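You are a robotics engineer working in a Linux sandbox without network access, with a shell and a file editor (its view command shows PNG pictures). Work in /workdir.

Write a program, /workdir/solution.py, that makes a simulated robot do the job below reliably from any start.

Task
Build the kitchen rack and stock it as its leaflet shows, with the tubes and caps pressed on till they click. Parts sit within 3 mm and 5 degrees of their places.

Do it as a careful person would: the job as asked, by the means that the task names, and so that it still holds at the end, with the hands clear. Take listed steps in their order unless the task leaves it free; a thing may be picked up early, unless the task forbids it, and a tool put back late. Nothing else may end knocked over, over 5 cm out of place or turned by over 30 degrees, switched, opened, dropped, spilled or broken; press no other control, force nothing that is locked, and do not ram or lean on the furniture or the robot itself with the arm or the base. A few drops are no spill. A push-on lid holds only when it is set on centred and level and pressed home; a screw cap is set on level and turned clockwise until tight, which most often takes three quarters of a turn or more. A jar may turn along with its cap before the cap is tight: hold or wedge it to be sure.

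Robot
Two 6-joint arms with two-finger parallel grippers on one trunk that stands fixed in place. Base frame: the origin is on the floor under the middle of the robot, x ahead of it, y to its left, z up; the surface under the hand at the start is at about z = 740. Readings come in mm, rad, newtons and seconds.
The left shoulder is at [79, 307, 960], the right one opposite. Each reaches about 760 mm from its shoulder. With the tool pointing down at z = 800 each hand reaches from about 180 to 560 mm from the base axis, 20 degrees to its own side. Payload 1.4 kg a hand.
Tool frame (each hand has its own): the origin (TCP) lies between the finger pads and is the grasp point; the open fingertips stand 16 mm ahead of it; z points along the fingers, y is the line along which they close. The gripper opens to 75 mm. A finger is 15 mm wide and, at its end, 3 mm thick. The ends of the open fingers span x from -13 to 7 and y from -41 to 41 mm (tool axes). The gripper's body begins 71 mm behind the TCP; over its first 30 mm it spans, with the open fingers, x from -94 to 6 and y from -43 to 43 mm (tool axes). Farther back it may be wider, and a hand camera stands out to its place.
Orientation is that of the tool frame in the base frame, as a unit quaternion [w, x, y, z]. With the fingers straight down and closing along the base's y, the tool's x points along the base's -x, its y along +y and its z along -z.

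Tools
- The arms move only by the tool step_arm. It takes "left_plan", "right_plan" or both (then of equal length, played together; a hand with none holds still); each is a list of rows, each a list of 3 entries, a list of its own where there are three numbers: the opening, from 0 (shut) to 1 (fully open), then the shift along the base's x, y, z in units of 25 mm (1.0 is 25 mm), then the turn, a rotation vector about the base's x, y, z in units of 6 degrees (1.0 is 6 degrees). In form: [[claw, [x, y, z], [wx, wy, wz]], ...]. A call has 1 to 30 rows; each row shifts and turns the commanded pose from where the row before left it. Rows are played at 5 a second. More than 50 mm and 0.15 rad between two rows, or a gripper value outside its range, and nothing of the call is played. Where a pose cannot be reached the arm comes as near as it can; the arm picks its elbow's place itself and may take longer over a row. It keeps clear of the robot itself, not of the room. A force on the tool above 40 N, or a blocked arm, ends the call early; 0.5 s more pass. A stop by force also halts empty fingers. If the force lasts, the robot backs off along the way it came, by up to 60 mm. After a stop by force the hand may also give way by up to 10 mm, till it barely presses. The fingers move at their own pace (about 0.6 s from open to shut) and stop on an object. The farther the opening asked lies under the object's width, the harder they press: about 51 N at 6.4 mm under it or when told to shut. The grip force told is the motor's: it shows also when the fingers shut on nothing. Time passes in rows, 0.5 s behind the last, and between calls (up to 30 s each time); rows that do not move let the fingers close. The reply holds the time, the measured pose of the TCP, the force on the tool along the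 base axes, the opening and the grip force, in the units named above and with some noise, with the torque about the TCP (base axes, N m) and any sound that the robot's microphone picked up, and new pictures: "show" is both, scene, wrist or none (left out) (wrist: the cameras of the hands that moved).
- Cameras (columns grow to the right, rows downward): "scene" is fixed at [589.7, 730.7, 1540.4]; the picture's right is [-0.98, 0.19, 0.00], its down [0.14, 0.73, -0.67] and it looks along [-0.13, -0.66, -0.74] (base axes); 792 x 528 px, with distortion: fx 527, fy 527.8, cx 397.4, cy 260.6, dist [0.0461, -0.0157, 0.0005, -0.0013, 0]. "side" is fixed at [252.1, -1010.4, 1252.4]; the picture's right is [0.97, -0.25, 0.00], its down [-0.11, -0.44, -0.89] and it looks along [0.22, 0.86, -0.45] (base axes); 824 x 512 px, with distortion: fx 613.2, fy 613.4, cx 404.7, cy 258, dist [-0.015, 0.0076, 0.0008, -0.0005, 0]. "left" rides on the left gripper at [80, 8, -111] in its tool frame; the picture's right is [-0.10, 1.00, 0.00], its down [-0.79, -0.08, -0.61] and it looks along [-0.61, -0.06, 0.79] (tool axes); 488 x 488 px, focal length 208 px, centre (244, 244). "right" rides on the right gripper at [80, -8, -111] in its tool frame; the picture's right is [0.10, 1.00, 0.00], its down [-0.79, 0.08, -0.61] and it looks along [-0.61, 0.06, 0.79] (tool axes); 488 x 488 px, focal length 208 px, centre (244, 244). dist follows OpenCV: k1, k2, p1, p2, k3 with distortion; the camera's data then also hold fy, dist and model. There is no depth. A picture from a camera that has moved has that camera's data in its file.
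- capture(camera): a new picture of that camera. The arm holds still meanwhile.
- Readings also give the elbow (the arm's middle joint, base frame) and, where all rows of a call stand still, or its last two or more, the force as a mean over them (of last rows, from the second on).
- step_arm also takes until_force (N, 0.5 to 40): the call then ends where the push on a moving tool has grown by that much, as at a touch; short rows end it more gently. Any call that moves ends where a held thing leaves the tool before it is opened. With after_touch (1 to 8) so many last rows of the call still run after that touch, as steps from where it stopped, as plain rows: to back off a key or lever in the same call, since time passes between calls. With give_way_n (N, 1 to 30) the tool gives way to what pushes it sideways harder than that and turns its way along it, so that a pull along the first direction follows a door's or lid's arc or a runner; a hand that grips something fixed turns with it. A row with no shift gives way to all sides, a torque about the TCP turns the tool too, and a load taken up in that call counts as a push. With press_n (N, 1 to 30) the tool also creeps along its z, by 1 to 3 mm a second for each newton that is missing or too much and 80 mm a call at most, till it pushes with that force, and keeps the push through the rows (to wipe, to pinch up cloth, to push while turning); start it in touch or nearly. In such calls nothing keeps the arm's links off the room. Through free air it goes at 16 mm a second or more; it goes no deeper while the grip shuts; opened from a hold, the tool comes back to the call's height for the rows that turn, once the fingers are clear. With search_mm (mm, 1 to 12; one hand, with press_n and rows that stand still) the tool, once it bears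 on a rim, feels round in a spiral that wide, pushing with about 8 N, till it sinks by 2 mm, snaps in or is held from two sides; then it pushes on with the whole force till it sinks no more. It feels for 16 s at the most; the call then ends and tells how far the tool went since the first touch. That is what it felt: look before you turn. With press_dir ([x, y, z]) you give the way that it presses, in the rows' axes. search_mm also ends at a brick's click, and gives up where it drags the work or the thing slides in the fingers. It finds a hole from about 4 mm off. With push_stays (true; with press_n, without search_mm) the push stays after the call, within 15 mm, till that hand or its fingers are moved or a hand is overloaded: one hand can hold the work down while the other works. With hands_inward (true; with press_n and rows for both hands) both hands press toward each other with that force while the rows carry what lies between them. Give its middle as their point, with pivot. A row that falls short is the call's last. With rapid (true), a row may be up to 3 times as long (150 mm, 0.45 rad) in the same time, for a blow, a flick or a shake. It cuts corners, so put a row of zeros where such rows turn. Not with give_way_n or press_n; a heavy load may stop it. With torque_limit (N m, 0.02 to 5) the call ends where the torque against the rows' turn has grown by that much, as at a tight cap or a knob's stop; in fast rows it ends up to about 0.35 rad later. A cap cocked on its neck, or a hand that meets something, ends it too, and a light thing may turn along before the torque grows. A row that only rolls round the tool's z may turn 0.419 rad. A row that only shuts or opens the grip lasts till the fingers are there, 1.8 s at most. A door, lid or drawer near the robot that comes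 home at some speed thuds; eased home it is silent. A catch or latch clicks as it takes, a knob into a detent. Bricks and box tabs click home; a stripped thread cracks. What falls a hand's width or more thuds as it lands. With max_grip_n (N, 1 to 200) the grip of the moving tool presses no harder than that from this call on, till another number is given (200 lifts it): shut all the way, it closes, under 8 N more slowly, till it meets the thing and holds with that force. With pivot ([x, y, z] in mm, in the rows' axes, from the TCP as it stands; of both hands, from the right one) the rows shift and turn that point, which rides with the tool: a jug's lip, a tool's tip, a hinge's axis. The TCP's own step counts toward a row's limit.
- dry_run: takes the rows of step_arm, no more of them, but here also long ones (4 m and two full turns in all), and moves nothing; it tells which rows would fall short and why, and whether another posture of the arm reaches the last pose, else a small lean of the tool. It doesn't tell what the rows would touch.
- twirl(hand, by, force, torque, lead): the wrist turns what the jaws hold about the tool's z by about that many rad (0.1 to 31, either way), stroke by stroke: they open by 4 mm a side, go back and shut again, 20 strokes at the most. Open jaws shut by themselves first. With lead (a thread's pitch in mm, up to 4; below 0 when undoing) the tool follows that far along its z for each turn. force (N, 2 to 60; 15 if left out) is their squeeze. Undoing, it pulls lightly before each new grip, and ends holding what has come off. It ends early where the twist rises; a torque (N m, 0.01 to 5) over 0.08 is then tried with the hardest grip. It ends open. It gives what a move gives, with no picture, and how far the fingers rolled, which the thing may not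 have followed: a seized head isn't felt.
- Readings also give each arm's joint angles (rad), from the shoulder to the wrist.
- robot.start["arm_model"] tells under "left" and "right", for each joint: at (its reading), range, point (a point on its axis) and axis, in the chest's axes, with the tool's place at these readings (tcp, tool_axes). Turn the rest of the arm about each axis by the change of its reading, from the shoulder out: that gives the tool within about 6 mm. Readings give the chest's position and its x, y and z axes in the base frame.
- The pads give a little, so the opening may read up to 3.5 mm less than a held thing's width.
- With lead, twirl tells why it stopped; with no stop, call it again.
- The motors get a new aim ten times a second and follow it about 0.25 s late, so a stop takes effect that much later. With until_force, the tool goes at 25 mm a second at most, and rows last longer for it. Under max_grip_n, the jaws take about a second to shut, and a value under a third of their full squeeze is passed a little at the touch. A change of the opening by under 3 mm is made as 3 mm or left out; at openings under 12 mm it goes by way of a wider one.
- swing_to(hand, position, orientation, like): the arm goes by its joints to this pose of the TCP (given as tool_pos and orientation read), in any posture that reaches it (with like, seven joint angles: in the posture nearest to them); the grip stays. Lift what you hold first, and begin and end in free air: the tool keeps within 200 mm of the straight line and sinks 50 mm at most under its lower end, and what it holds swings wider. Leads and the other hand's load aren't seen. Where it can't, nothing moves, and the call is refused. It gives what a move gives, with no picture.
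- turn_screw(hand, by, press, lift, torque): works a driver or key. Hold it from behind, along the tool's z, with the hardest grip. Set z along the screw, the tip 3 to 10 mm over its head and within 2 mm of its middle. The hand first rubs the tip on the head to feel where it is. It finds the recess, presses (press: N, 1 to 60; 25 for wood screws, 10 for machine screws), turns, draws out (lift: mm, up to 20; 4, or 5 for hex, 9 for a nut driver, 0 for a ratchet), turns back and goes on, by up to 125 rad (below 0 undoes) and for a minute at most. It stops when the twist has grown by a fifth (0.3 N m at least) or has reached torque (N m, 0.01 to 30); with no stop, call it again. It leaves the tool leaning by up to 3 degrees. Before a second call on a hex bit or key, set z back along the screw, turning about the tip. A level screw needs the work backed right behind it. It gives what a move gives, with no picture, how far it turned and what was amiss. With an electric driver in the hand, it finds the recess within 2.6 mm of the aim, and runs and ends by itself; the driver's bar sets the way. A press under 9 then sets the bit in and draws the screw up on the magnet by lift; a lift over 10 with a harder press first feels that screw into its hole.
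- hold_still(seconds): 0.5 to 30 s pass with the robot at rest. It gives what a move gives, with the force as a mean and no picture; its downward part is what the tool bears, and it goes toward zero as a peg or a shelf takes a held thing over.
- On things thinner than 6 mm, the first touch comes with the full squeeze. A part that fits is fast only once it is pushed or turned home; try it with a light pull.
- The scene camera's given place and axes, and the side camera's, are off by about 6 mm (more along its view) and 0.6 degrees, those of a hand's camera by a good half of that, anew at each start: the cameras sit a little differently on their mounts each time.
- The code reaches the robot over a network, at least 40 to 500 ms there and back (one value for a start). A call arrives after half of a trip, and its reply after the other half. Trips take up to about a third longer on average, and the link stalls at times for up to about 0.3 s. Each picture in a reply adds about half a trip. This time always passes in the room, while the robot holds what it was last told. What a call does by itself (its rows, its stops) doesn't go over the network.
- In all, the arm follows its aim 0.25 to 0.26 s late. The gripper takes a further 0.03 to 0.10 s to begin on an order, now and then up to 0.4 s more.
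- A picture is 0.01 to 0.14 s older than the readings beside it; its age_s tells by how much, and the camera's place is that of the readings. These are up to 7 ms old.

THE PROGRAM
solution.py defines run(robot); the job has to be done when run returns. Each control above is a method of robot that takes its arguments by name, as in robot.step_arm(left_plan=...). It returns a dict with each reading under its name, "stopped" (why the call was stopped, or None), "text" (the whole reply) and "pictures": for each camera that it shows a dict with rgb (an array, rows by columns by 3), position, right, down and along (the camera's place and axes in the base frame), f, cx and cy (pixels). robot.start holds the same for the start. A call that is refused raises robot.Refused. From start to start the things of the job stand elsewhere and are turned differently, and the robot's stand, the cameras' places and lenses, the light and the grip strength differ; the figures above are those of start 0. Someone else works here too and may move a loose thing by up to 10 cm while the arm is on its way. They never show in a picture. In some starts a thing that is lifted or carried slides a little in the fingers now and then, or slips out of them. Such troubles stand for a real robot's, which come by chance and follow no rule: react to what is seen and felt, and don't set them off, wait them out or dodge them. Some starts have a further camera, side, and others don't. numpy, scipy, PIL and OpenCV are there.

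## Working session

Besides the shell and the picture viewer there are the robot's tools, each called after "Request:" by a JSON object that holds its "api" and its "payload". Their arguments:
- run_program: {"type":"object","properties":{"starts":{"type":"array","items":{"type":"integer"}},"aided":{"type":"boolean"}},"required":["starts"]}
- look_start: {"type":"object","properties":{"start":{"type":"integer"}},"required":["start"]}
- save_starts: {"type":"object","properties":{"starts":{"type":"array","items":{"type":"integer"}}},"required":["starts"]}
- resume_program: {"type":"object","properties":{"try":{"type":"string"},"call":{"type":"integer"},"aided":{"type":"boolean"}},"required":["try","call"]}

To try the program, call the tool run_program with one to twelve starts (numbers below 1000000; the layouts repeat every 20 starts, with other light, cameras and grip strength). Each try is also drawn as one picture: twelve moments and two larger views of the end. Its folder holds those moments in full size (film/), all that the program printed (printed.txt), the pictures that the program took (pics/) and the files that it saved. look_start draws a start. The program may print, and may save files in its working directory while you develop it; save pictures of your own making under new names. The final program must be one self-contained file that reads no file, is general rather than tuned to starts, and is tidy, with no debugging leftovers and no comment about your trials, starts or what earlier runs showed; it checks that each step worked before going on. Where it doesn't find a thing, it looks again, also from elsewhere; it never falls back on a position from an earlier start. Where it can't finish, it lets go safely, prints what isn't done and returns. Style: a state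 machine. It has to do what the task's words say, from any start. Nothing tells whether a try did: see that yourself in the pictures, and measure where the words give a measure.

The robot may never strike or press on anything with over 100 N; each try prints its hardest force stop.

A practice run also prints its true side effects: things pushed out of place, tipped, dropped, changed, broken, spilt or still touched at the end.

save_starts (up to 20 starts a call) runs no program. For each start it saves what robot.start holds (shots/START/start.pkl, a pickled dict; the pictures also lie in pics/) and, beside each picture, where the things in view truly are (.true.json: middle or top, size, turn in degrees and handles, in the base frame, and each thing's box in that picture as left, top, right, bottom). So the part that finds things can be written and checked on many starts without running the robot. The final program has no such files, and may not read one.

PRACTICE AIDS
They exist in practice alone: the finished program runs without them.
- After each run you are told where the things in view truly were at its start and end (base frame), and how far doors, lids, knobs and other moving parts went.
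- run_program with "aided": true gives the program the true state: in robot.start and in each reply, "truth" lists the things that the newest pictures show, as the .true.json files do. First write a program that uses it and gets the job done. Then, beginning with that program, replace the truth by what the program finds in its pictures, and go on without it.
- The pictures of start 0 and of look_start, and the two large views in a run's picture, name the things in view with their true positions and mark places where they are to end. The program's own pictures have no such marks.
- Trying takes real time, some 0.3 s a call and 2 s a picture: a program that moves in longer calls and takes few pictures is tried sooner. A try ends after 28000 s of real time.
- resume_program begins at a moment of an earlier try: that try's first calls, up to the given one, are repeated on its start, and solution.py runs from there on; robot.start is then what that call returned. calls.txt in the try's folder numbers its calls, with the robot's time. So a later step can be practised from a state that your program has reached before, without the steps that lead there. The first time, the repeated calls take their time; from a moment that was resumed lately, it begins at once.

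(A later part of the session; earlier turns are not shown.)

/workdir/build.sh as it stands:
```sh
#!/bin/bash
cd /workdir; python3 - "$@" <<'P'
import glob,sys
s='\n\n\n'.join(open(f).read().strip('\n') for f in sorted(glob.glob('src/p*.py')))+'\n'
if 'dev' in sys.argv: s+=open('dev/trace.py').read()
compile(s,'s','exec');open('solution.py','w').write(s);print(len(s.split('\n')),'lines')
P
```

Request:
{"api": "run_program", "payload": {"starts": [206,212], "aided": false}}

```text
start 206: the program ran to its end; ended at 1753 s after 852 calls; force stops 0; side effects: none; picture: runs/038_start206/film.png
truly, at the start (base frame, mm): rack base middle [551.0, 110.0, 757.0], turned -90.0 degrees; rack shelf middle [668.0, 392.0, 762.0], turned -90.0 degrees; rack shelf middle [753.0, -274.0, 762.0], turned 99.0 degrees; food bag box middle [518.0, 430.0, 765.0], turned 73.0 degrees; glove box middle [360.0, 80.0, 758.0], turned 43.0 degrees; baking paper box middle [693.0, 70.0, 760.0], turned -92.0 degrees; long tube middle [407.0, 347.0, 751.0], turned -60.0 degrees; short tube middle [599.0, -39.0, 751.0], turned -75.0 degrees; corner cap middle [406.0, 267.0, 750.0], turned -132.0 degrees; long tube middle [559.0, 602.0, 751.0], turned -77.0 degrees; short tube middle [624.0, -105.0, 751.0], turned 57.0 degrees; corner cap middle [379.0, -89.0, 750.0], turned 151.0 degrees; long tube middle [409.0, 454.0, 751.0], turned -129.0 degrees; short tube middle [448.0, -141.0, 751.0], turned -149.0 degrees; corner cap middle [383.0, -203.0, 750.0], turned 126.0 degrees; long tube middle [483.0, 277.0, 751.0], turned -89.0 degrees
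truly, at the end (base frame, mm): rack base middle [379.0, 92.0, 757.0], turned 0.0 degrees; rack shelf middle [378.0, 93.0, 856.0], turned -180.0 degrees; rack shelf middle [378.0, 93.0, 934.0], turned -180.0 degrees; food bag box middle [379.0, 93.0, 772.0], turned 0.0 degrees; glove box middle [378.0, 93.0, 868.0], turned 0.0 degrees; baking paper box middle [379.0, 93.0, 948.0], turned 0.0 degrees; long tube middle [283.0, 148.0, 804.0], turned 98.0 degrees; short tube middle [283.0, 36.0, 894.0], turned -73.0 degrees; corner cap middle [474.0, 149.0, 953.0], turned 177.0 degrees; long tube middle [475.0, 37.0, 804.0], turned -143.0 degrees; short tube middle [475.0, 37.0, 894.0], turned -84.0 degrees; corner cap middle [282.0, 149.0, 953.0], turned -170.0 degrees; long tube middle [283.0, 36.0, 804.0], turned 36.0 degrees; short tube middle [282.0, 148.0, 894.0], turned -48.0 degrees; corner cap middle [282.0, 37.0, 953.0], turned 84.0 degrees; long tube middle [475.0, 149.0, 804.0], turned -133.0 degrees
bring: the short tube slipped out
fit: the pink box does not go home
The rack is built and stocked.

start 212: the program ran to its end; ended at 1278 s after 758 calls; force stops 0; side effects: none; picture: runs/038_start212/film.png
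truly, at the start (base frame, mm): rack base middle [557.0, 42.0, 757.0], turned -93.0 degrees; rack shelf middle [769.0, 348.0, 762.0], turned 176.0 degrees; rack shelf middle [753.0, -378.0, 762.0], turned -95.0 degrees; food bag box middle [561.0, 413.0, 765.0], turned -63.0 degrees; glove box middle [629.0, -166.0, 758.0], turned -30.0 degrees; baking paper box middle [696.0, 16.0, 760.0], turned -87.0 degrees; long tube middle [295.0, 27.0, 751.0], turned -39.0 degrees; short tube middle [506.0, -312.0, 751.0], turned 103.0 degrees; corner cap middle [328.0, 179.0, 750.0], turned 91.0 degrees; long tube middle [487.0, 225.0, 751.0], turned 176.0 degrees; short tube middle [438.0, 131.0, 751.0], turned -154.0 degrees; corner cap middle [672.0, 234.0, 750.0], turned -13.0 degrees; long tube middle [376.0, 280.0, 751.0], turned -60.0 degrees; short tube middle [428.0, -390.0, 751.0], turned -56.0 degrees; corner cap middle [416.0, -281.0, 750.0], turned 9.0 degrees; long tube middle [580.0, 225.0, 751.0], turned 22.0 degrees
truly, at the end (base frame, mm): rack base middle [384.0, -8.0, 757.0], turned 170.0 degrees; rack shelf middle [385.0, -8.0, 856.0], turned 170.0 degrees; rack shelf middle [385.0, -8.0, 934.0], turned -10.0 degrees; food bag box middle [385.0, -8.0, 772.0], turned -10.0 degrees; glove box middle [385.0, -8.0, 868.0], turned -10.0 degrees; baking paper box middle [385.0, -8.0, 948.0], turned -10.0 degrees; long tube middle [300.0, 64.0, 804.0], turned 28.0 degrees; short tube middle [280.0, -46.0, 894.0], turned -57.0 degrees; corner cap middle [489.0, 30.0, 953.0], turned 163.0 degrees; long tube middle [469.0, -80.0, 804.0], turned -144.0 degrees; short tube middle [489.0, 31.0, 894.0], turned 86.0 degrees; corner cap middle [300.0, 64.0,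 953.0], turned -45.0 degrees; long tube middle [489.0, 30.0, 804.0], turned 72.0 degrees; short tube middle [470.0, -80.0, 894.0], turned 134.0 degrees; corner cap middle [281.0, -46.0, 953.0], turned 106.0 degrees; long tube middle [280.0, -46.0, 804.0], turned 11.0 degrees
The rack is built and stocked.
```

View /workdir/runs/038_start206/film.png

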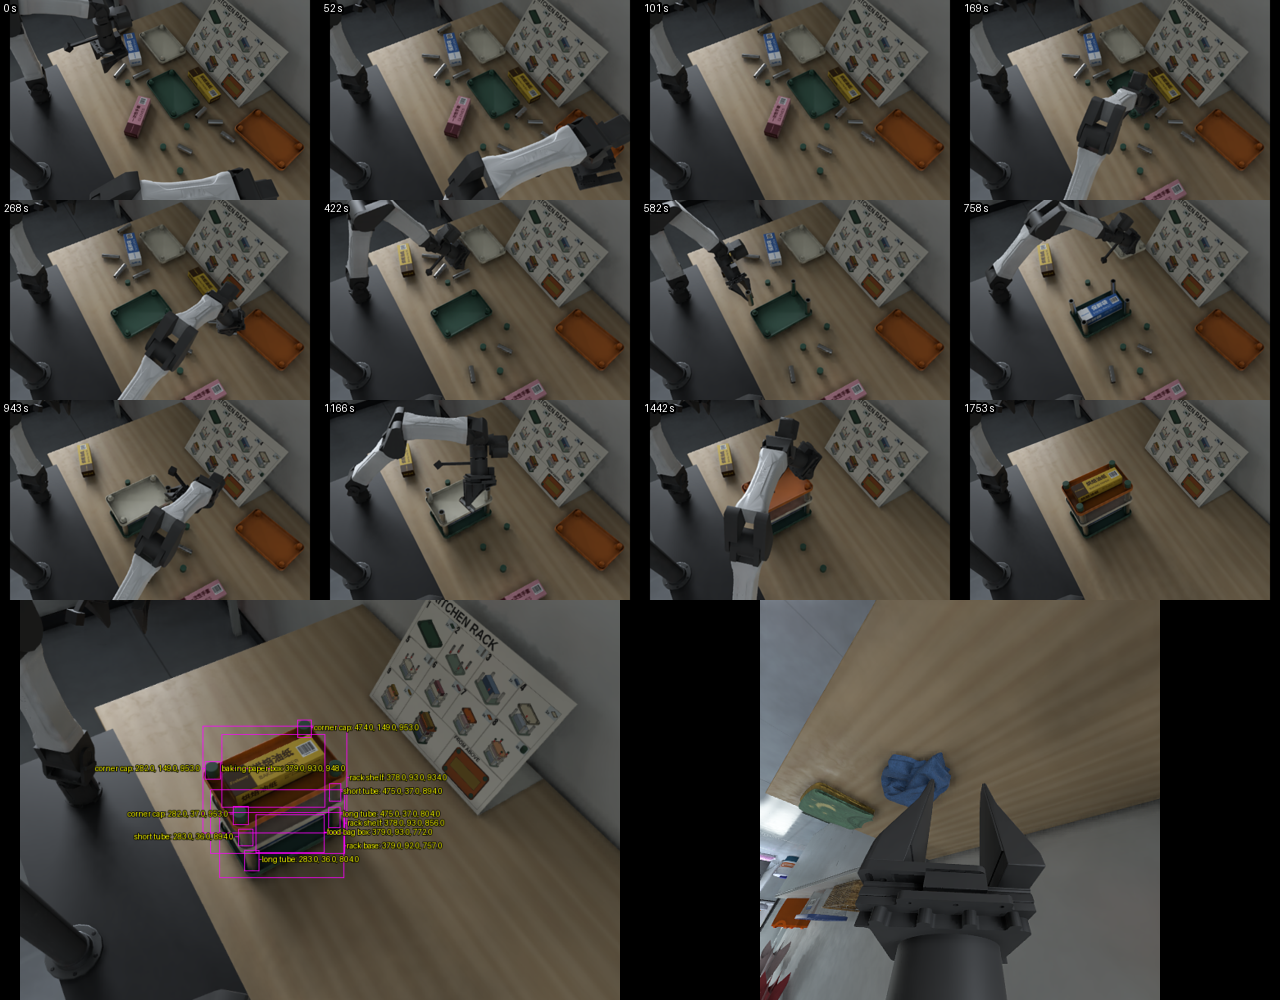

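```bash
cd /workdir; cp solution.py dev/solution_clean_038.py; ./build.sh dev; cat dev/resume.txt; cat dev/tr.sh; ls dev | tr '\n' ' '; du -sh runs/03[2-7]* | awk '{s+=$1} END {print NR}'; df -h . | tail -1
```

```text
2697 lines
/workdir/runs/036_start81/ck0462_choose.pkl
#!/bin/bash
# troubles of a batch
for d in /workdir/runs/$1_start*; do echo "--- ${d##*start}: $(awk '{ if (match($0,/#[0-9]+/)) n=substr($0,RSTART,RLENGTH) } /^[a-z_]+: /{printf "%s %s; ", n, $0} /!! .*stopped/{s=$0; sub(/.*hand\): /,"",s); printf "%s [%s]; ", n, substr(s,1,12) substr(s,42,6)} /Traceback/{printf "CRASH "}' $d/log.txt | sed 's/things have moved around the/moved/g')"; done
R.txt __pycache__ ba0.py bal.py bt.py bx.py cal0.py cal1.py cal2.py calib.py cb.py col0.py core.py cov0.py d70.py det0.py det1.py det10.py det2.py det3.py det4.py det5.py det6.py det7.py det8.py det9.py ed.py ekf0.py ev.sh f.sh fal0.py fal1.py fe.py fing.py fing2.py first.py fit0.py fric0.py held.pkl kin.py lab.py len0.py lg.sh lu.py mont.py mot.py near.py ov.py ovs.py plan0.py pr.py pr2.py pr3.py pt.py pull.py reach0.py reach1.py reach2.py resume.txt rt.py sb.py sb.sh sb2.py sb3.py sh.py sim0.py sim1.py sim2.py sim3.py sim4.py sim5.py sim6.py site0.py sl.py sl2.py smoke.py snap.py snaps.py solution_clean_038.py sp.py sr.py sv.py t1.py t2.py t3.py t4.py t63.py tr.sh trace.py tri.py truth.py v0.py variants.py vv.py y0.py y1.py y2.py 31
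/dev/vda        252G   50G   32G  62% /
```

Request:
{"api": "run_program", "payload": {"starts": [100,101,102,103,104,105,107,108,109,110,111,114], "aided": true}}

```text
start 100: the program ran to its end; ended at 1506 s after 906 calls; force stops 3, the hardest at 46 N; side effects: none; picture: runs/039_start100/film.png
truly, at the start (base frame, mm): rack base middle [535.0, -65.0, 757.0], turned -98.0 degrees; rack shelf middle [652.0, 285.0, 762.0], turned -95.0 degrees; rack shelf middle [721.0, -418.0, 762.0], turned -113.0 degrees; food bag box middle [495.0, 255.0, 765.0], turned -75.0 degrees; glove box middle [453.0, -313.0, 758.0], turned -97.0 degrees; baking paper box middle [689.0, -55.0, 760.0], turned -92.0 degrees; long tube middle [674.0, 107.0, 751.0], turned 58.0 degrees; short tube middle [282.0, -424.0, 751.0], turned -72.0 degrees; corner cap middle [301.0, -134.0, 750.0], turned 18.0 degrees; long tube middle [335.0, 169.0, 751.0], turned -106.0 degrees; short tube middle [545.0, -366.0, 751.0], turned -137.0 degrees; corner cap middle [499.0, 111.0, 750.0], turned 19.0 degrees; long tube middle [362.0, 61.0, 751.0], turned -7.0 degrees; short tube middle [358.0, -499.0, 751.0], turned -4.0 degrees; corner cap middle [407.0, -58.0, 750.0], turned -57.0 degrees; long tube middle [306.0, 377.0, 751.0], turned 164.0 degrees
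truly, at the end (base frame, mm): rack base middle [339.0, 136.0, 757.0], turned -90.0 degrees; rack shelf middle [339.0, 137.0, 856.0], turned -90.0 degrees; rack shelf middle [339.0, 137.0, 934.0], turned -89.0 degrees; food bag box middle [340.0, 136.0, 772.0], turned -90.0 degrees; glove box middle [340.0, 137.0, 868.0], turned -90.0 degrees; baking paper box middle [340.0, 137.0, 948.0], turned -89.0 degrees; long tube middle [284.0, 40.0, 804.0], turned 70.0 degrees; short tube middle [282.0, 232.0, 894.0], turned -51.0 degrees; corner cap middle [282.0, 232.0, 953.0], turned -159.0 degrees; long tube middle [282.0, 232.0, 804.0], turned 160.0 degrees; short tube middle [395.0, 41.0, 894.0], turned -42.0 degrees; corner cap middle [394.0, 233.0, 953.0], turned -32.0 degrees; long tube middle [394.0, 233.0, 804.0], turned -101.0 degrees; short tube middle [283.0, 40.0, 894.0], turned -67.0 degrees; corner cap middle [396.0, 41.0, 953.0], turned 3.0 degrees; long tube middle [396.0, 41.0, 804.0], turned 81.0 degrees
take: things have moved around the long tube
fit: the short tube does not go home
The rack is built and stocked.
END t 1506.4 calls 906 cpu 132

start 101: the program ran to its end; ended at 1264 s after 723 calls; force stops 0; side effects: none; picture: runs/039_start101/film.png
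truly, at the start (base frame, mm): rack base middle [551.0, 110.0, 757.0], turned -90.0 degrees; rack shelf middle [657.0, 457.0, 762.0], turned -88.0 degrees; rack shelf middle [675.0, -260.0, 762.0], turned 120.0 degrees; food bag box middle [485.0, 389.0, 765.0], turned -86.0 degrees; glove box middle [477.0, -179.0, 758.0], turned 110.0 degrees; baking paper box middle [696.0, 157.0, 760.0], turned -88.0 degrees; long tube middle [536.0, 551.0, 751.0], turned -161.0 degrees; short tube middle [488.0, 260.0, 751.0], turned 12.0 degrees; corner cap middle [395.0, 420.0, 750.0], turned -44.0 degrees; long tube middle [341.0, 151.0, 751.0], turned 105.0 degrees; short tube middle [318.0, -1.0, 751.0], turned -122.0 degrees; corner cap middle [399.0, 294.0, 750.0], turned -87.0 degrees; long tube middle [295.0, 276.0, 751.0], turned -98.0 degrees; short tube middle [348.0, -152.0, 751.0], turned -55.0 degrees; corner cap middle [385.0, -39.0, 750.0], turned 73.0 degrees; long tube middle [372.0, 534.0, 751.0], turned 33.0 degrees
truly, at the end (base frame, mm): rack base middle [371.0, 86.0, 757.0], turned 178.0 degrees; rack shelf middle [371.0, 87.0, 856.0], turned 178.0 degrees; rack shelf middle [370.0, 87.0, 934.0], turned 178.0 degrees; food bag box middle [371.0, 86.0, 772.0], turned 178.0 degrees; glove box middle [370.0, 87.0, 868.0], turned -2.0 degrees; baking paper box middle [371.0, 87.0, 948.0], turned -2.0 degrees; long tube middle [273.0, 33.0, 804.0], turned 17.0 degrees; short tube middle [468.0, 140.0, 894.0], turned 83.0 degrees; corner cap middle [273.0, 34.0, 953.0], turned -143.0 degrees; long tube middle [468.0, 139.0, 804.0], turned 94.0 degrees; short tube middle [465.0, 28.0, 894.0], turned -158.0 degrees; corner cap middle [276.0, 146.0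, 953.0], turned -88.0 degrees; long tube middle [465.0, 27.0, 804.0], turned -158.0 degrees; short tube middle [273.0, 34.0, 894.0], turned -50.0 degrees; corner cap middle [464.0, 28.0, 953.0], turned -15.0 degrees; long tube middle [277.0, 145.0, 804.0], turned 94.0 degrees
The rack is built and stocked.
END t 1263.8 calls 723 cpu 91

start 102: the program ran to its end; ended at 1410 s after 798 calls; force stops 0; side effects: none; picture: runs/039_start102/film.png
truly, at the start (base frame, mm): rack base middle [558.0, 62.0, 757.0], turned -89.0 degrees; rack shelf middle [772.0, 413.0, 762.0], turned 20.0 degrees; rack shelf middle [773.0, -294.0, 762.0], turned -2.0 degrees; food bag box middle [541.0, 390.0, 765.0], turned -85.0 degrees; glove box middle [519.0, -259.0, 758.0], turned 125.0 degrees; baking paper box middle [693.0, 71.0, 760.0], turned -93.0 degrees; long tube middle [350.0, 304.0, 751.0], turned -127.0 degrees; short tube middle [244.0, -227.0, 751.0], turned 93.0 degrees; corner cap middle [332.0, 151.0, 750.0], turned 39.0 degrees; long tube middle [477.0, 227.0, 751.0], turned -91.0 degrees; short tube middle [428.0, 21.0, 751.0], turned -126.0 degrees; corner cap middle [692.0, 195.0, 750.0], turned -102.0 degrees; long tube middle [320.0, 427.0, 751.0], turned -99.0 degrees; short tube middle [430.0, -83.0, 751.0], turned 60.0 degrees; corner cap middle [649.0, -118.0, 750.0], turned -152.0 degrees; long tube middle [619.0, 235.0, 751.0], turned 53.0 degrees
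truly, at the end (base frame, mm): rack base middle [354.0, 49.0, 757.0], turned 0.0 degrees; rack shelf middle [355.0, 49.0, 856.0], turned 0.0 degrees; rack shelf middle [354.0, 49.0, 934.0], turned 0.0 degrees; food bag box middle [355.0, 48.0, 772.0], turned 0.0 degrees; glove box middle [355.0, 48.0, 868.0], turned 180.0 degrees; baking paper box middle [355.0, 49.0, 948.0], turned -1.0 degrees; long tube middle [450.0, 105.0, 804.0], turned 72.0 degrees; corner cap middle [258.0, 105.0, 953.0], turned 50.0 degrees; long tube middle [450.0, -7.0, 804.0], turned -142.0 degrees; short tube middle [258.0, -7.0, 894.0], turned -56.0 degrees; corner cap middle [450.0, 105.0, 953.0], turned -178.0 degrees; long tube middle [258.0, 105.0, 804.0], turned 85.0 degrees; short tube middle [450.0, -7.0, 894.0], turned -85.0 degrees; corner cap middle [258.0, -7.0, 953.0], turned -53.0 degrees; long tube middle [258.0, -7.0, 804.0], turned 52.0 degrees; short tube middle [451.0, 105.0, 894.0], turned 84.0 degrees
take: the base slipped out
The rack is built and stocked.
END t 1409.6 calls 798 cpu 114

start 103: the program ran to its end; ended at 1474 s after 889 calls; force stops 0; side effects: none; picture: runs/039_start103/film.png
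truly, at the start (base frame, mm): rack base middle [614.0, 82.0, 757.0], turned 87.0 degrees; rack shelf middle [702.0, 365.0, 762.0], turned -95.0 degrees; rack shelf middle [563.0, -223.0, 762.0], turned -84.0 degrees; food bag box middle [563.0, 321.0, 765.0], turned -90.0 degrees; glove box middle [365.0, -400.0, 758.0], turned -8.0 degrees; baking paper box middle [760.0, -31.0, 760.0], turned -89.0 degrees; long tube middle [423.0, 149.0, 751.0], turned -110.0 degrees; short tube middle [366.0, 28.0, 751.0], turned 64.0 degrees; corner cap middle [327.0, 316.0, 750.0], turned -122.0 degrees; long tube middle [458.0, 371.0, 751.0], turned 97.0 degrees; short tube middle [461.0, 5.0, 751.0], turned -119.0 degrees; corner cap middle [464.0, 223.0, 750.0], turned 162.0 degrees; long tube middle [576.0, 493.0, 751.0], turned 174.0 degrees; short tube middle [497.0, -82.0, 751.0], turned 25.0 degrees; corner cap middle [491.0, 280.0, 750.0], turned 120.0 degrees; long tube middle [406.0, 285.0, 751.0], turned -100.0 degrees
truly, at the end (base frame, mm): rack base middle [346.0, -139.0, 757.0], turned 90.0 degrees; rack shelf middle [346.0, -139.0, 856.0], turned -90.0 degrees; rack shelf middle [346.0, -139.0, 934.0], turned -90.0 degrees; food bag box middle [346.0, -140.0, 772.0], turned 90.0 degrees; glove box middle [346.0, -140.0, 868.0], turned 90.0 degrees; baking paper box middle [346.0, -139.0, 948.0], turned 90.0 degrees; long tube middle [402.0, -44.0, 804.0], turned 66.0 degrees; short tube middle [402.0, -43.0, 894.0], turned 53.0 degrees; corner cap middle [290.0, -43.0, 953.0], turned 86.0 degrees; long tube middle [290.0, -235.0, 804.0], turned 48.0 degrees; short tube middle [402.0, -235.0, 894.0], turned -133.0 degrees; corner cap middle [402.0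, -235.0, 953.0], turned 156.0 degrees; long tube middle [402.0, -236.0, 804.0], turned 60.0 degrees; short tube middle [290.0, -235.0, 894.0], turned -82.0 degrees; corner cap middle [290.0, -235.0, 953.0], turned 99.0 degrees; long tube middle [290.0, -43.0, 804.0], turned 67.0 degrees
take: things have moved around the long tube
take: things have moved around the long tube
The rack is built and stocked.
END t 1474.1 calls 889 cpu 121

start 104: the program ran to its end; ended at 1246 s after 713 calls; force stops 0; side effects: none; picture: runs/039_start104/film.png
truly, at the start (base frame, mm): rack base middle [551.0, -40.0, 757.0], turned -90.0 degrees; rack shelf middle [666.0, 254.0, 762.0], turned -92.0 degrees; rack shelf middle [649.0, -392.0, 762.0], turned -82.0 degrees; food bag box middle [504.0, 200.0, 765.0], turned -93.0 degrees; glove box middle [378.0, -494.0, 758.0], turned 50.0 degrees; baking paper box middle [686.0, -150.0, 760.0], turned -92.0 degrees; long tube middle [406.0, 94.0, 751.0], turned -34.0 degrees; short tube middle [424.0, -115.0, 751.0], turned -3.0 degrees; corner cap middle [429.0, 198.0, 750.0], turned 6.0 degrees; long tube middle [497.0, 379.0, 751.0], turned -158.0 degrees; short tube middle [390.0, -19.0, 751.0], turned 83.0 degrees; corner cap middle [325.0, -134.0, 750.0], turned 114.0 degrees; long tube middle [320.0, 273.0, 751.0], turned 159.0 degrees; short tube middle [524.0, -284.0, 751.0], turned 0.0 degrees; corner cap middle [411.0, -298.0, 750.0], turned -142.0 degrees; long tube middle [362.0, 141.0, 751.0], turned -12.0 degrees
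truly, at the end (base frame, mm): rack base middle [373.0, -69.0, 757.0], turned -179.0 degrees; rack shelf middle [373.0, -69.0, 856.0], turned -179.0 degrees; rack shelf middle [373.0, -69.0, 934.0], turned 1.0 degrees; food bag box middle [373.0, -69.0, 772.0], turned 1.0 degrees; glove box middle [372.0, -69.0, 868.0], turned 1.0 degrees; baking paper box middle [373.0, -69.0, 948.0], turned -179.0 degrees; long tube middle [276.0, -14.0, 804.0], turned 61.0 degrees; short tube middle [278.0, -126.0, 894.0], turned -59.0 degrees; corner cap middle [277.0, -14.0, 953.0], turned 49.0 degrees; long tube middle [278.0, -126.0, 804.0], turned 53.0 degrees; short tube middle [470.0, -124.0, 894.0], turned -71.0 degrees; corner cap middle [470.0, -124.0, 953.0], turned 104.0 degrees; long tube middle [468.0, -12.0, 804.0], turned -142.0 degrees; short tube middle [277.0, -14.0, 894.0], turned -71.0 degrees; corner cap middle [278.0, -126.0, 953.0], turned -30.0 degrees; long tube middle [470.0, -124.0, 804.0], turned 132.0 degrees
take: things have moved around the short tube
The rack is built and stocked.
END t 1246.0 calls 713 cpu 102

start 105: the program ran to its end; ended at 1369 s after 778 calls; force stops 0; side effects: none; picture: runs/039_start105/film.png
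truly, at the start (base frame, mm): rack base middle [542.0, 154.0, 757.0], turned -84.0 degrees; rack shelf middle [619.0, 462.0, 762.0], turned -73.0 degrees; rack shelf middle [745.0, -270.0, 762.0], turned -89.0 degrees; food bag box middle [361.0, 519.0, 765.0], turned -73.0 degrees; glove box middle [516.0, -83.0, 758.0], turned -99.0 degrees; baking paper box middle [701.0, 143.0, 760.0], turned -89.0 degrees; long tube middle [332.0, 13.0, 751.0], turned 65.0 degrees; short tube middle [356.0, -60.0, 751.0], turned -61.0 degrees; corner cap middle [692.0, -17.0, 750.0], turned 124.0 degrees; long tube middle [410.0, 362.0, 751.0], turned -103.0 degrees; short tube middle [432.0, -43.0, 751.0], turned -37.0 degrees; corner cap middle [286.0, 336.0, 750.0], turned -170.0 degrees; long tube middle [280.0, 190.0, 751.0], turned -67.0 degrees; short tube middle [377.0, -156.0, 751.0], turned 134.0 degrees; corner cap middle [383.0, 116.0, 750.0], turned 142.0 degrees; long tube middle [388.0, 222.0, 751.0], turned -31.0 degrees
truly, at the end (base frame, mm): rack base middle [342.0, -99.0, 757.0], turned -90.0 degrees; rack shelf middle [342.0, -99.0, 856.0], turned -91.0 degrees; rack shelf middle [342.0, -99.0, 934.0], turned -90.0 degrees; food bag box middle [341.0, -99.0, 772.0], turned 90.0 degrees; glove box middle [343.0, -100.0, 868.0], turned -91.0 degrees; baking paper box middle [341.0, -98.0, 948.0], turned -91.0 degrees; long tube middle [398.0, -195.0, 804.0], turned -103.0 degrees; short tube middle [285.0, -194.0, 894.0], turned -101.0 degrees; corner cap middle [286.0, -194.0, 953.0], turned 6.0 degrees; long tube middle [286.0, -194.0, 804.0], turned 53.0 degrees; short tube middle [397.0, -195.0, 894.0], turned -115.0 degrees; corner cap middle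 [287.0, -2.0, 953.0], turned 21.0 degrees; long tube middle [287.0, -2.0, 804.0], turned 78.0 degrees; short tube middle [399.0, -3.0, 894.0], turned 156.0 degrees; corner cap middle [398.0, -195.0, 953.0], turned 101.0 degrees; long tube middle [399.0, -3.0, 804.0], turned 55.0 degrees
take: things have moved around the long tube
The rack is built and stocked.
END t 1368.7 calls 778 cpu 107

start 107: the program ran to its end; ended at 1318 s after 702 calls; force stops 0; side effects: none; picture: runs/039_start107/film.png
truly, at the start (base frame, mm): rack base middle [569.0, 89.0, 757.0], turned -90.0 degrees; rack shelf middle [616.0, 491.0, 762.0], turned 157.0 degrees; rack shelf middle [678.0, -292.0, 762.0], turned 68.0 degrees; food bag box middle [296.0, 281.0, 765.0], turned 84.0 degrees; glove box middle [521.0, -165.0, 758.0], turned -90.0 degrees; baking paper box middle [707.0, 175.0, 760.0], turned -92.0 degrees; long tube middle [318.0, 85.0, 751.0], turned 112.0 degrees; short tube middle [438.0, -75.0, 751.0], turned 82.0 degrees; corner cap middle [651.0, 326.0, 750.0], turned -55.0 degrees; long tube middle [406.0, 229.0, 751.0], turned -142.0 degrees; short tube middle [337.0, 16.0, 751.0], turned -89.0 degrees; corner cap middle [356.0, -151.0, 750.0], turned 68.0 degrees; long tube middle [549.0, 318.0, 751.0], turned -9.0 degrees; short tube middle [258.0, -137.0, 751.0], turned -118.0 degrees; corner cap middle [373.0, -313.0, 750.0], turned -147.0 degrees; long tube middle [365.0, 538.0, 751.0], turned 86.0 degrees
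truly, at the end (base frame, mm): rack base middle [368.0, 90.0, 757.0], turned 0.0 degrees; rack shelf middle [368.0, 90.0, 856.0], turned 0.0 degrees; rack shelf middle [369.0, 90.0, 934.0], turned 180.0 degrees; food bag box middle [368.0, 90.0, 772.0], turned 180.0 degrees; glove box middle [368.0, 90.0, 868.0], turned 180.0 degrees; baking paper box middle [369.0, 90.0, 948.0], turned 0.0 degrees; long tube middle [464.0, 34.0, 804.0], turned 161.0 degrees; short tube middle [464.0, 34.0, 894.0], turned -144.0 degrees; corner cap middle [465.0, 146.0, 953.0], turned -158.0 degrees; long tube middle [272.0, 147.0, 804.0], turned 40.0 degrees; short tube middle [464.0, 146.0, 894.0], turned 99.0 degrees; corner cap middle [464.0, 34.0, 953.0], turned 127.0 degrees; long tube middle [272.0, 35.0, 804.0], turned 48.0 degrees; short tube middle [272.0, 35.0, 894.0], turned -64.0 degrees; corner cap middle [272.0, 34.0, 953.0], turned -35.0 degrees; long tube middle [464.0, 146.0, 804.0], turned 83.0 degrees
bring: the yellow box slipped out
choose: not found: yellow box
The rack is built and stocked.
END t 1317.7 calls 702 cpu 134

start 108: the program ran to its end; ended at 1406 s after 755 calls; force stops 0; side effects: none; picture: runs/039_start108/film.png
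truly, at the start (base frame, mm): rack base middle [522.0, 2.0, 757.0], turned -88.0 degrees; rack shelf middle [766.0, 319.0, 762.0], turned 0.0 degrees; rack shelf middle [682.0, -367.0, 762.0], turned 91.0 degrees; food bag box middle [460.0, 177.0, 765.0], turned 176.0 degrees; glove box middle [490.0, -200.0, 758.0], turned -24.0 degrees; baking paper box middle [668.0, 133.0, 760.0], turned 75.0 degrees; long tube middle [619.0, 382.0, 751.0], turned 138.0 degrees; short tube middle [304.0, 136.0, 751.0], turned -109.0 degrees; corner cap middle [445.0, 380.0, 750.0], turned 59.0 degrees; long tube middle [491.0, 315.0, 751.0], turned -120.0 degrees; short tube middle [366.0, -97.0, 751.0], turned -76.0 degrees; corner cap middle [359.0, 61.0, 750.0], turned 94.0 degrees; long tube middle [516.0, 466.0, 751.0], turned 30.0 degrees; short tube middle [413.0, -303.0, 751.0], turned -58.0 degrees; corner cap middle [563.0, 243.0, 750.0], turned 119.0 degrees; long tube middle [278.0, 225.0, 751.0], turned 121.0 degrees
truly, at the end (base frame, mm): rack base middle [370.0, 25.0, 757.0], turned -1.0 degrees; rack shelf middle [370.0, 25.0, 856.0], turned -1.0 degrees; rack shelf middle [371.0, 25.0, 934.0], turned 179.0 degrees; food bag box middle [371.0, 24.0, 772.0], turned 179.0 degrees; glove box middle [371.0, 25.0, 868.0], turned -1.0 degrees; baking paper box middle [371.0, 26.0, 948.0], turned 0.0 degrees; long tube middle [273.0, -30.0, 804.0], turned 71.0 degrees; short tube middle [467.0, 80.0, 894.0], turned -157.0 degrees; corner cap middle [274.0, -30.0, 953.0], turned -77.0 degrees; long tube middle [465.0, -32.0, 804.0], turned -155.0 degrees; short tube middle [275.0, 82.0, 894.0], turned 32.0 degrees; corner cap middle [467.0, 80.0, 953.0],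 turned -4.0 degrees; long tube middle [467.0, 80.0, 804.0], turned -146.0 degrees; short tube middle [466.0, -32.0, 894.0], turned -74.0 degrees; corner cap middle [275.0, 82.0, 953.0], turned -15.0 degrees; long tube middle [275.0, 82.0, 804.0], turned 72.0 degrees
The rack is built and stocked.
END t 1405.9 calls 755 cpu 97

start 109: the program ran to its end; ended at 1297 s after 731 calls; force stops 1, the hardest at 43 N; side effects: none; picture: runs/039_start109/film.png
truly, at the start (base frame, mm): rack base middle [551.0, 110.0, 757.0], turned -90.0 degrees; rack shelf middle [688.0, 509.0, 762.0], turned -10.0 degrees; rack shelf middle [662.0, -160.0, 762.0], turned -87.0 degrees; food bag box middle [487.0, 489.0, 765.0], turned -85.0 degrees; glove box middle [333.0, 38.0, 758.0], turned -2.0 degrees; baking paper box middle [689.0, 132.0, 760.0], turned 100.0 degrees; long tube middle [244.0, 342.0, 751.0], turned -140.0 degrees; short tube middle [446.0, -218.0, 751.0], turned -107.0 degrees; corner cap middle [620.0, 373.0, 750.0], turned -171.0 degrees; long tube middle [379.0, 355.0, 751.0], turned 177.0 degrees; short tube middle [344.0, 190.0, 751.0], turned 92.0 degrees; corner cap middle [523.0, -81.0, 750.0], turned -121.0 degrees; long tube middle [226.0, 402.0, 751.0], turned 57.0 degrees; short tube middle [422.0, -298.0, 751.0], turned 43.0 degrees; corner cap middle [303.0, -40.0, 750.0], turned -55.0 degrees; long tube middle [259.0, 140.0, 751.0], turned -141.0 degrees
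truly, at the end (base frame, mm): rack base middle [396.0, 102.0, 757.0], turned -91.0 degrees; rack shelf middle [396.0, 102.0, 856.0], turned -90.0 degrees; rack shelf middle [397.0, 101.0, 934.0], turned -90.0 degrees; food bag box middle [397.0, 102.0, 772.0], turned 90.0 degrees; glove box middle [398.0, 101.0, 868.0], turned 89.0 degrees; baking paper box middle [397.0, 102.0, 948.0], turned 90.0 degrees; long tube middle [341.0, 198.0, 804.0], turned 104.0 degrees; short tube middle [340.0, 6.0, 894.0], turned -67.0 degrees; corner cap middle [341.0, 197.0, 953.0], turned -174.0 degrees; long tube middle [453.0, 197.0, 804.0], turned 89.0 degrees; short tube middle [452.0, 5.0, 894.0], turned 68.0 degrees; corner cap middle [452.0, 5.0, 953.0], turned -84.0 degrees; long tube middle [340.0, 6.0, 804.0], turned 50.0 degrees; short tube middle [341.0, 198.0, 894.0], turned -52.0 degrees; corner cap middle [340.0, 5.0, 953.0], turned -13.0 degrees; long tube middle [452.0, 5.0, 804.0], turned 108.0 degrees
take: things have moved around the short tube
The rack is built and stocked.
END t 1296.7 calls 731 cpu 98

start 110: the program ran to its end; ended at 1200 s after 696 calls; force stops 0; side effects: none; picture: runs/039_start110/film.png
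truly, at the start (base frame, mm): rack base middle [534.0, 130.0, 757.0], turned -89.0 degrees; rack shelf middle [660.0, 418.0, 762.0], turned -92.0 degrees; rack shelf middle [745.0, -266.0, 762.0], turned 82.0 degrees; food bag box middle [510.0, 507.0, 765.0], turned -72.0 degrees; glove box middle [261.0, -85.0, 758.0], turned -71.0 degrees; baking paper box middle [691.0, 110.0, 760.0], turned -77.0 degrees; long tube middle [406.0, 180.0, 751.0], turned 15.0 degrees; short tube middle [590.0, -61.0, 751.0], turned -145.0 degrees; corner cap middle [360.0, 65.0, 750.0], turned -151.0 degrees; long tube middle [378.0, 388.0, 751.0], turned 126.0 degrees; short tube middle [480.0, -299.0, 751.0], turned 83.0 degrees; corner cap middle [334.0, 197.0, 750.0], turned 101.0 degrees; long tube middle [380.0, 532.0, 751.0], turned 61.0 degrees; short tube middle [446.0, -36.0, 751.0], turned -109.0 degrees; corner cap middle [672.0, 248.0, 750.0], turned 111.0 degrees; long tube middle [479.0, 320.0, 751.0], turned -31.0 degrees
truly, at the end (base frame, mm): rack base middle [400.0, -81.0, 757.0], turned -82.0 degrees; rack shelf middle [400.0, -81.0, 856.0], turned 98.0 degrees; rack shelf middle [400.0, -81.0, 934.0], turned 98.0 degrees; food bag box middle [400.0, -82.0, 772.0], turned 98.0 degrees; glove box middle [401.0, -82.0, 868.0], turned 97.0 degrees; baking paper box middle [400.0, -82.0, 948.0], turned -83.0 degrees; long tube middle [468.0, -169.0, 804.0], turned 76.0 degrees; short tube middle [443.0, 22.0, 894.0], turned 74.0 degrees; corner cap middle [357.0, -183.0, 953.0], turned -169.0 degrees; long tube middle [443.0, 21.0, 804.0], turned 62.0 degrees; short tube middle [357.0, -183.0, 894.0], turned 146.0 degrees; corner cap middle [468.0,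 -169.0, 953.0], turned 54.0 degrees; long tube middle [358.0, -184.0, 804.0], turned 63.0 degrees; short tube middle [332.0, 7.0, 894.0], turned 154.0 degrees; corner cap middle [332.0, 7.0, 953.0], turned 10.0 degrees; long tube middle [332.0, 6.0, 804.0], turned 74.0 degrees
take: things have moved around the short tube
The rack is built and stocked.
END t 1199.6 calls 696 cpu 94

start 111: the program ran to its end; ended at 1938 s after 986 calls; force stops 0; side effects: none; picture: runs/039_start111/film.png
truly, at the start (base frame, mm): rack base middle [551.0, 110.0, 757.0], turned -90.0 degrees; rack shelf middle [734.0, 478.0, 762.0], turned -160.0 degrees; rack shelf middle [767.0, -222.0, 762.0], turned -172.0 degrees; food bag box middle [480.0, 400.0, 765.0], turned 157.0 degrees; glove box middle [595.0, -183.0, 758.0], turned -90.0 degrees; baking paper box middle [684.0, 74.0, 760.0], turned -89.0 degrees; long tube middle [401.0, 234.0, 751.0], turned 117.0 degrees; short tube middle [493.0, -213.0, 751.0], turned -57.0 degrees; corner cap middle [509.0, -70.0, 750.0], turned -20.0 degrees; long tube middle [299.0, 61.0, 751.0], turned 123.0 degrees; short tube middle [419.0, 81.0, 751.0], turned -116.0 degrees; corner cap middle [526.0, 262.0, 750.0], turned 68.0 degrees; long tube middle [568.0, 543.0, 751.0], turned 2.0 degrees; short tube middle [330.0, -117.0, 751.0], turned 172.0 degrees; corner cap middle [402.0, 12.0, 750.0], turned 146.0 degrees; long tube middle [338.0, 565.0, 751.0], turned 7.0 degrees
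truly, at the end (base frame, mm): rack base middle [344.0, -139.0, 757.0], turned -90.0 degrees; rack shelf middle [344.0, -140.0, 856.0], turned 90.0 degrees; rack shelf middle [345.0, -140.0, 934.0], turned -90.0 degrees; food bag box middle [344.0, -140.0, 772.0], turned 90.0 degrees; glove box middle [344.0, -140.0, 868.0], turned -90.0 degrees; baking paper box middle [344.0, -140.0, 948.0], turned -90.0 degrees; long tube middle [288.0, -43.0, 804.0], turned 55.0 degrees; short tube middle [400.0, -236.0, 894.0], turned -115.0 degrees; corner cap middle [288.0, -44.0, 953.0], turned -79.0 degrees; long tube middle [400.0, -235.0, 804.0], turned 67.0 degrees; short tube middle [400.0, -44.0, 894.0], turned 63.0 degrees; corner cap middle [400.0, -44.0, 953.0], turned 11.0 degrees; long tube middle [400.0, -43.0, 804.0], turned 77.0 degrees; short tube middle [288.0, -44.0, 894.0], turned -40.0 degrees; corner cap middle [401.0, -236.0, 953.0], turned -159.0 degrees; long tube middle [288.0, -235.0, 804.0], turned 25.0 degrees
fit: the long tube does not go home
take: things have moved around the cap
take: no free way for the right arm
The rack is built and stocked.
END t 1937.9 calls 986 cpu 124

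start 114: the program ran to its end; ended at 1358 s after 717 calls; force stops 0; side effects: none; picture: runs/039_start114/film.png
truly, at the start (base frame, mm): rack base middle [551.0, -40.0, 757.0], turned -90.0 degrees; rack shelf middle [656.0, 301.0, 762.0], turned -90.0 degrees; rack shelf middle [623.0, -365.0, 762.0], turned -96.0 degrees; food bag box middle [352.0, 428.0, 765.0], turned -6.0 degrees; glove box middle [398.0, -142.0, 758.0], turned 72.0 degrees; baking paper box middle [712.0, -98.0, 760.0], turned -87.0 degrees; long tube middle [289.0, 230.0, 751.0], turned 146.0 degrees; short tube middle [629.0, -195.0, 751.0], turned -179.0 degrees; corner cap middle [448.0, 120.0, 750.0], turned 93.0 degrees; long tube middle [383.0, 12.0, 751.0], turned -119.0 degrees; short tube middle [466.0, -362.0, 751.0], turned 103.0 degrees; corner cap middle [422.0, 277.0, 750.0], turned -103.0 degrees; long tube middle [416.0, 191.0, 751.0], turned 148.0 degrees; short tube middle [466.0, -282.0, 751.0], turned 136.0 degrees; corner cap middle [716.0, 86.0, 750.0], turned -67.0 degrees; long tube middle [530.0, 201.0, 751.0], turned 174.0 degrees
truly, at the end (base frame, mm): rack base middle [359.0, -63.0, 757.0], turned -102.0 degrees; rack shelf middle [359.0, -63.0, 856.0], turned -102.0 degrees; rack shelf middle [359.0, -63.0, 934.0], turned -102.0 degrees; food bag box middle [356.0, -63.0, 772.0], turned -100.0 degrees; glove box middle [367.0, -62.0, 868.0], turned 73.0 degrees; baking paper box middle [359.0, -63.0, 948.0], turned -103.0 degrees; long tube middle [285.0, -145.0, 804.0], turned 45.0 degrees; short tube middle [324.0, 43.0, 894.0], turned -81.0 degrees; corner cap middle [394.0, -168.0, 953.0], turned 130.0 degrees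; long tube middle [434.0, 20.0, 804.0], turned -51.0 degrees; short tube middle [285.0, -145.0, 894.0], turned -78.0 degrees; corner cap middle [324.0, 43.0, 953.0], turned -103.0 degrees; long tube middle [394.0, -168.0, 804.0], turned -102.0 degrees; short tube middle [434.0, 20.0, 894.0], turned -67.0 degrees; corner cap middle [285.0, -145.0, 953.0], turned -172.0 degrees; long tube middle [325.0, 43.0, 804.0], turned 78.0 degrees
The rack is built and stocked.
END t 1358.1 calls 717 cpu 92
```

```bash
cd /workdir/dev; export OMP_NUM_THREADS=1; ./tr.sh 039; python3 bt.py 039 2>&1 | cut -c1-220 | head -50
```

```text
--- 100: #52 take: moved long tube; #468 [the force on 42 N ]; #513 [the force on 42 N ]; #514 [the force on 46 N ]; #517 fit: the short tube does not go home; 
--- 101: 
--- 102: #69 [the held thied pos]; #69 take: the base slipped out; 
--- 103: #158 take: moved long tube; #166 take: moved long tube; 
--- 104: #441 take: moved short tube; 
--- 105: #183 take: moved long tube; 
--- 107: #653 [the held thied pos]; #653 bring: the yellow box slipped out; #657 choose: not found: yellow box; 
--- 108: 
--- 109: #22 take: moved short tube; #667 [the force on 43 N ]; 
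--- 110: #22 take: moved short tube; 
--- 111: #287 [the arm was s now ]; #306 fit: the long tube does not go home; #787 take: moved cap; #927 take: no free way for the right arm; 
--- 114: 
039_109 pink box #504(1,1) #596(1,2) #628(1,1) #699(1,2)
039_114 blue box #362(-1,-1) #589(-1,3)
039_114 pink box #529(-0,1) #589(-3,8)
```

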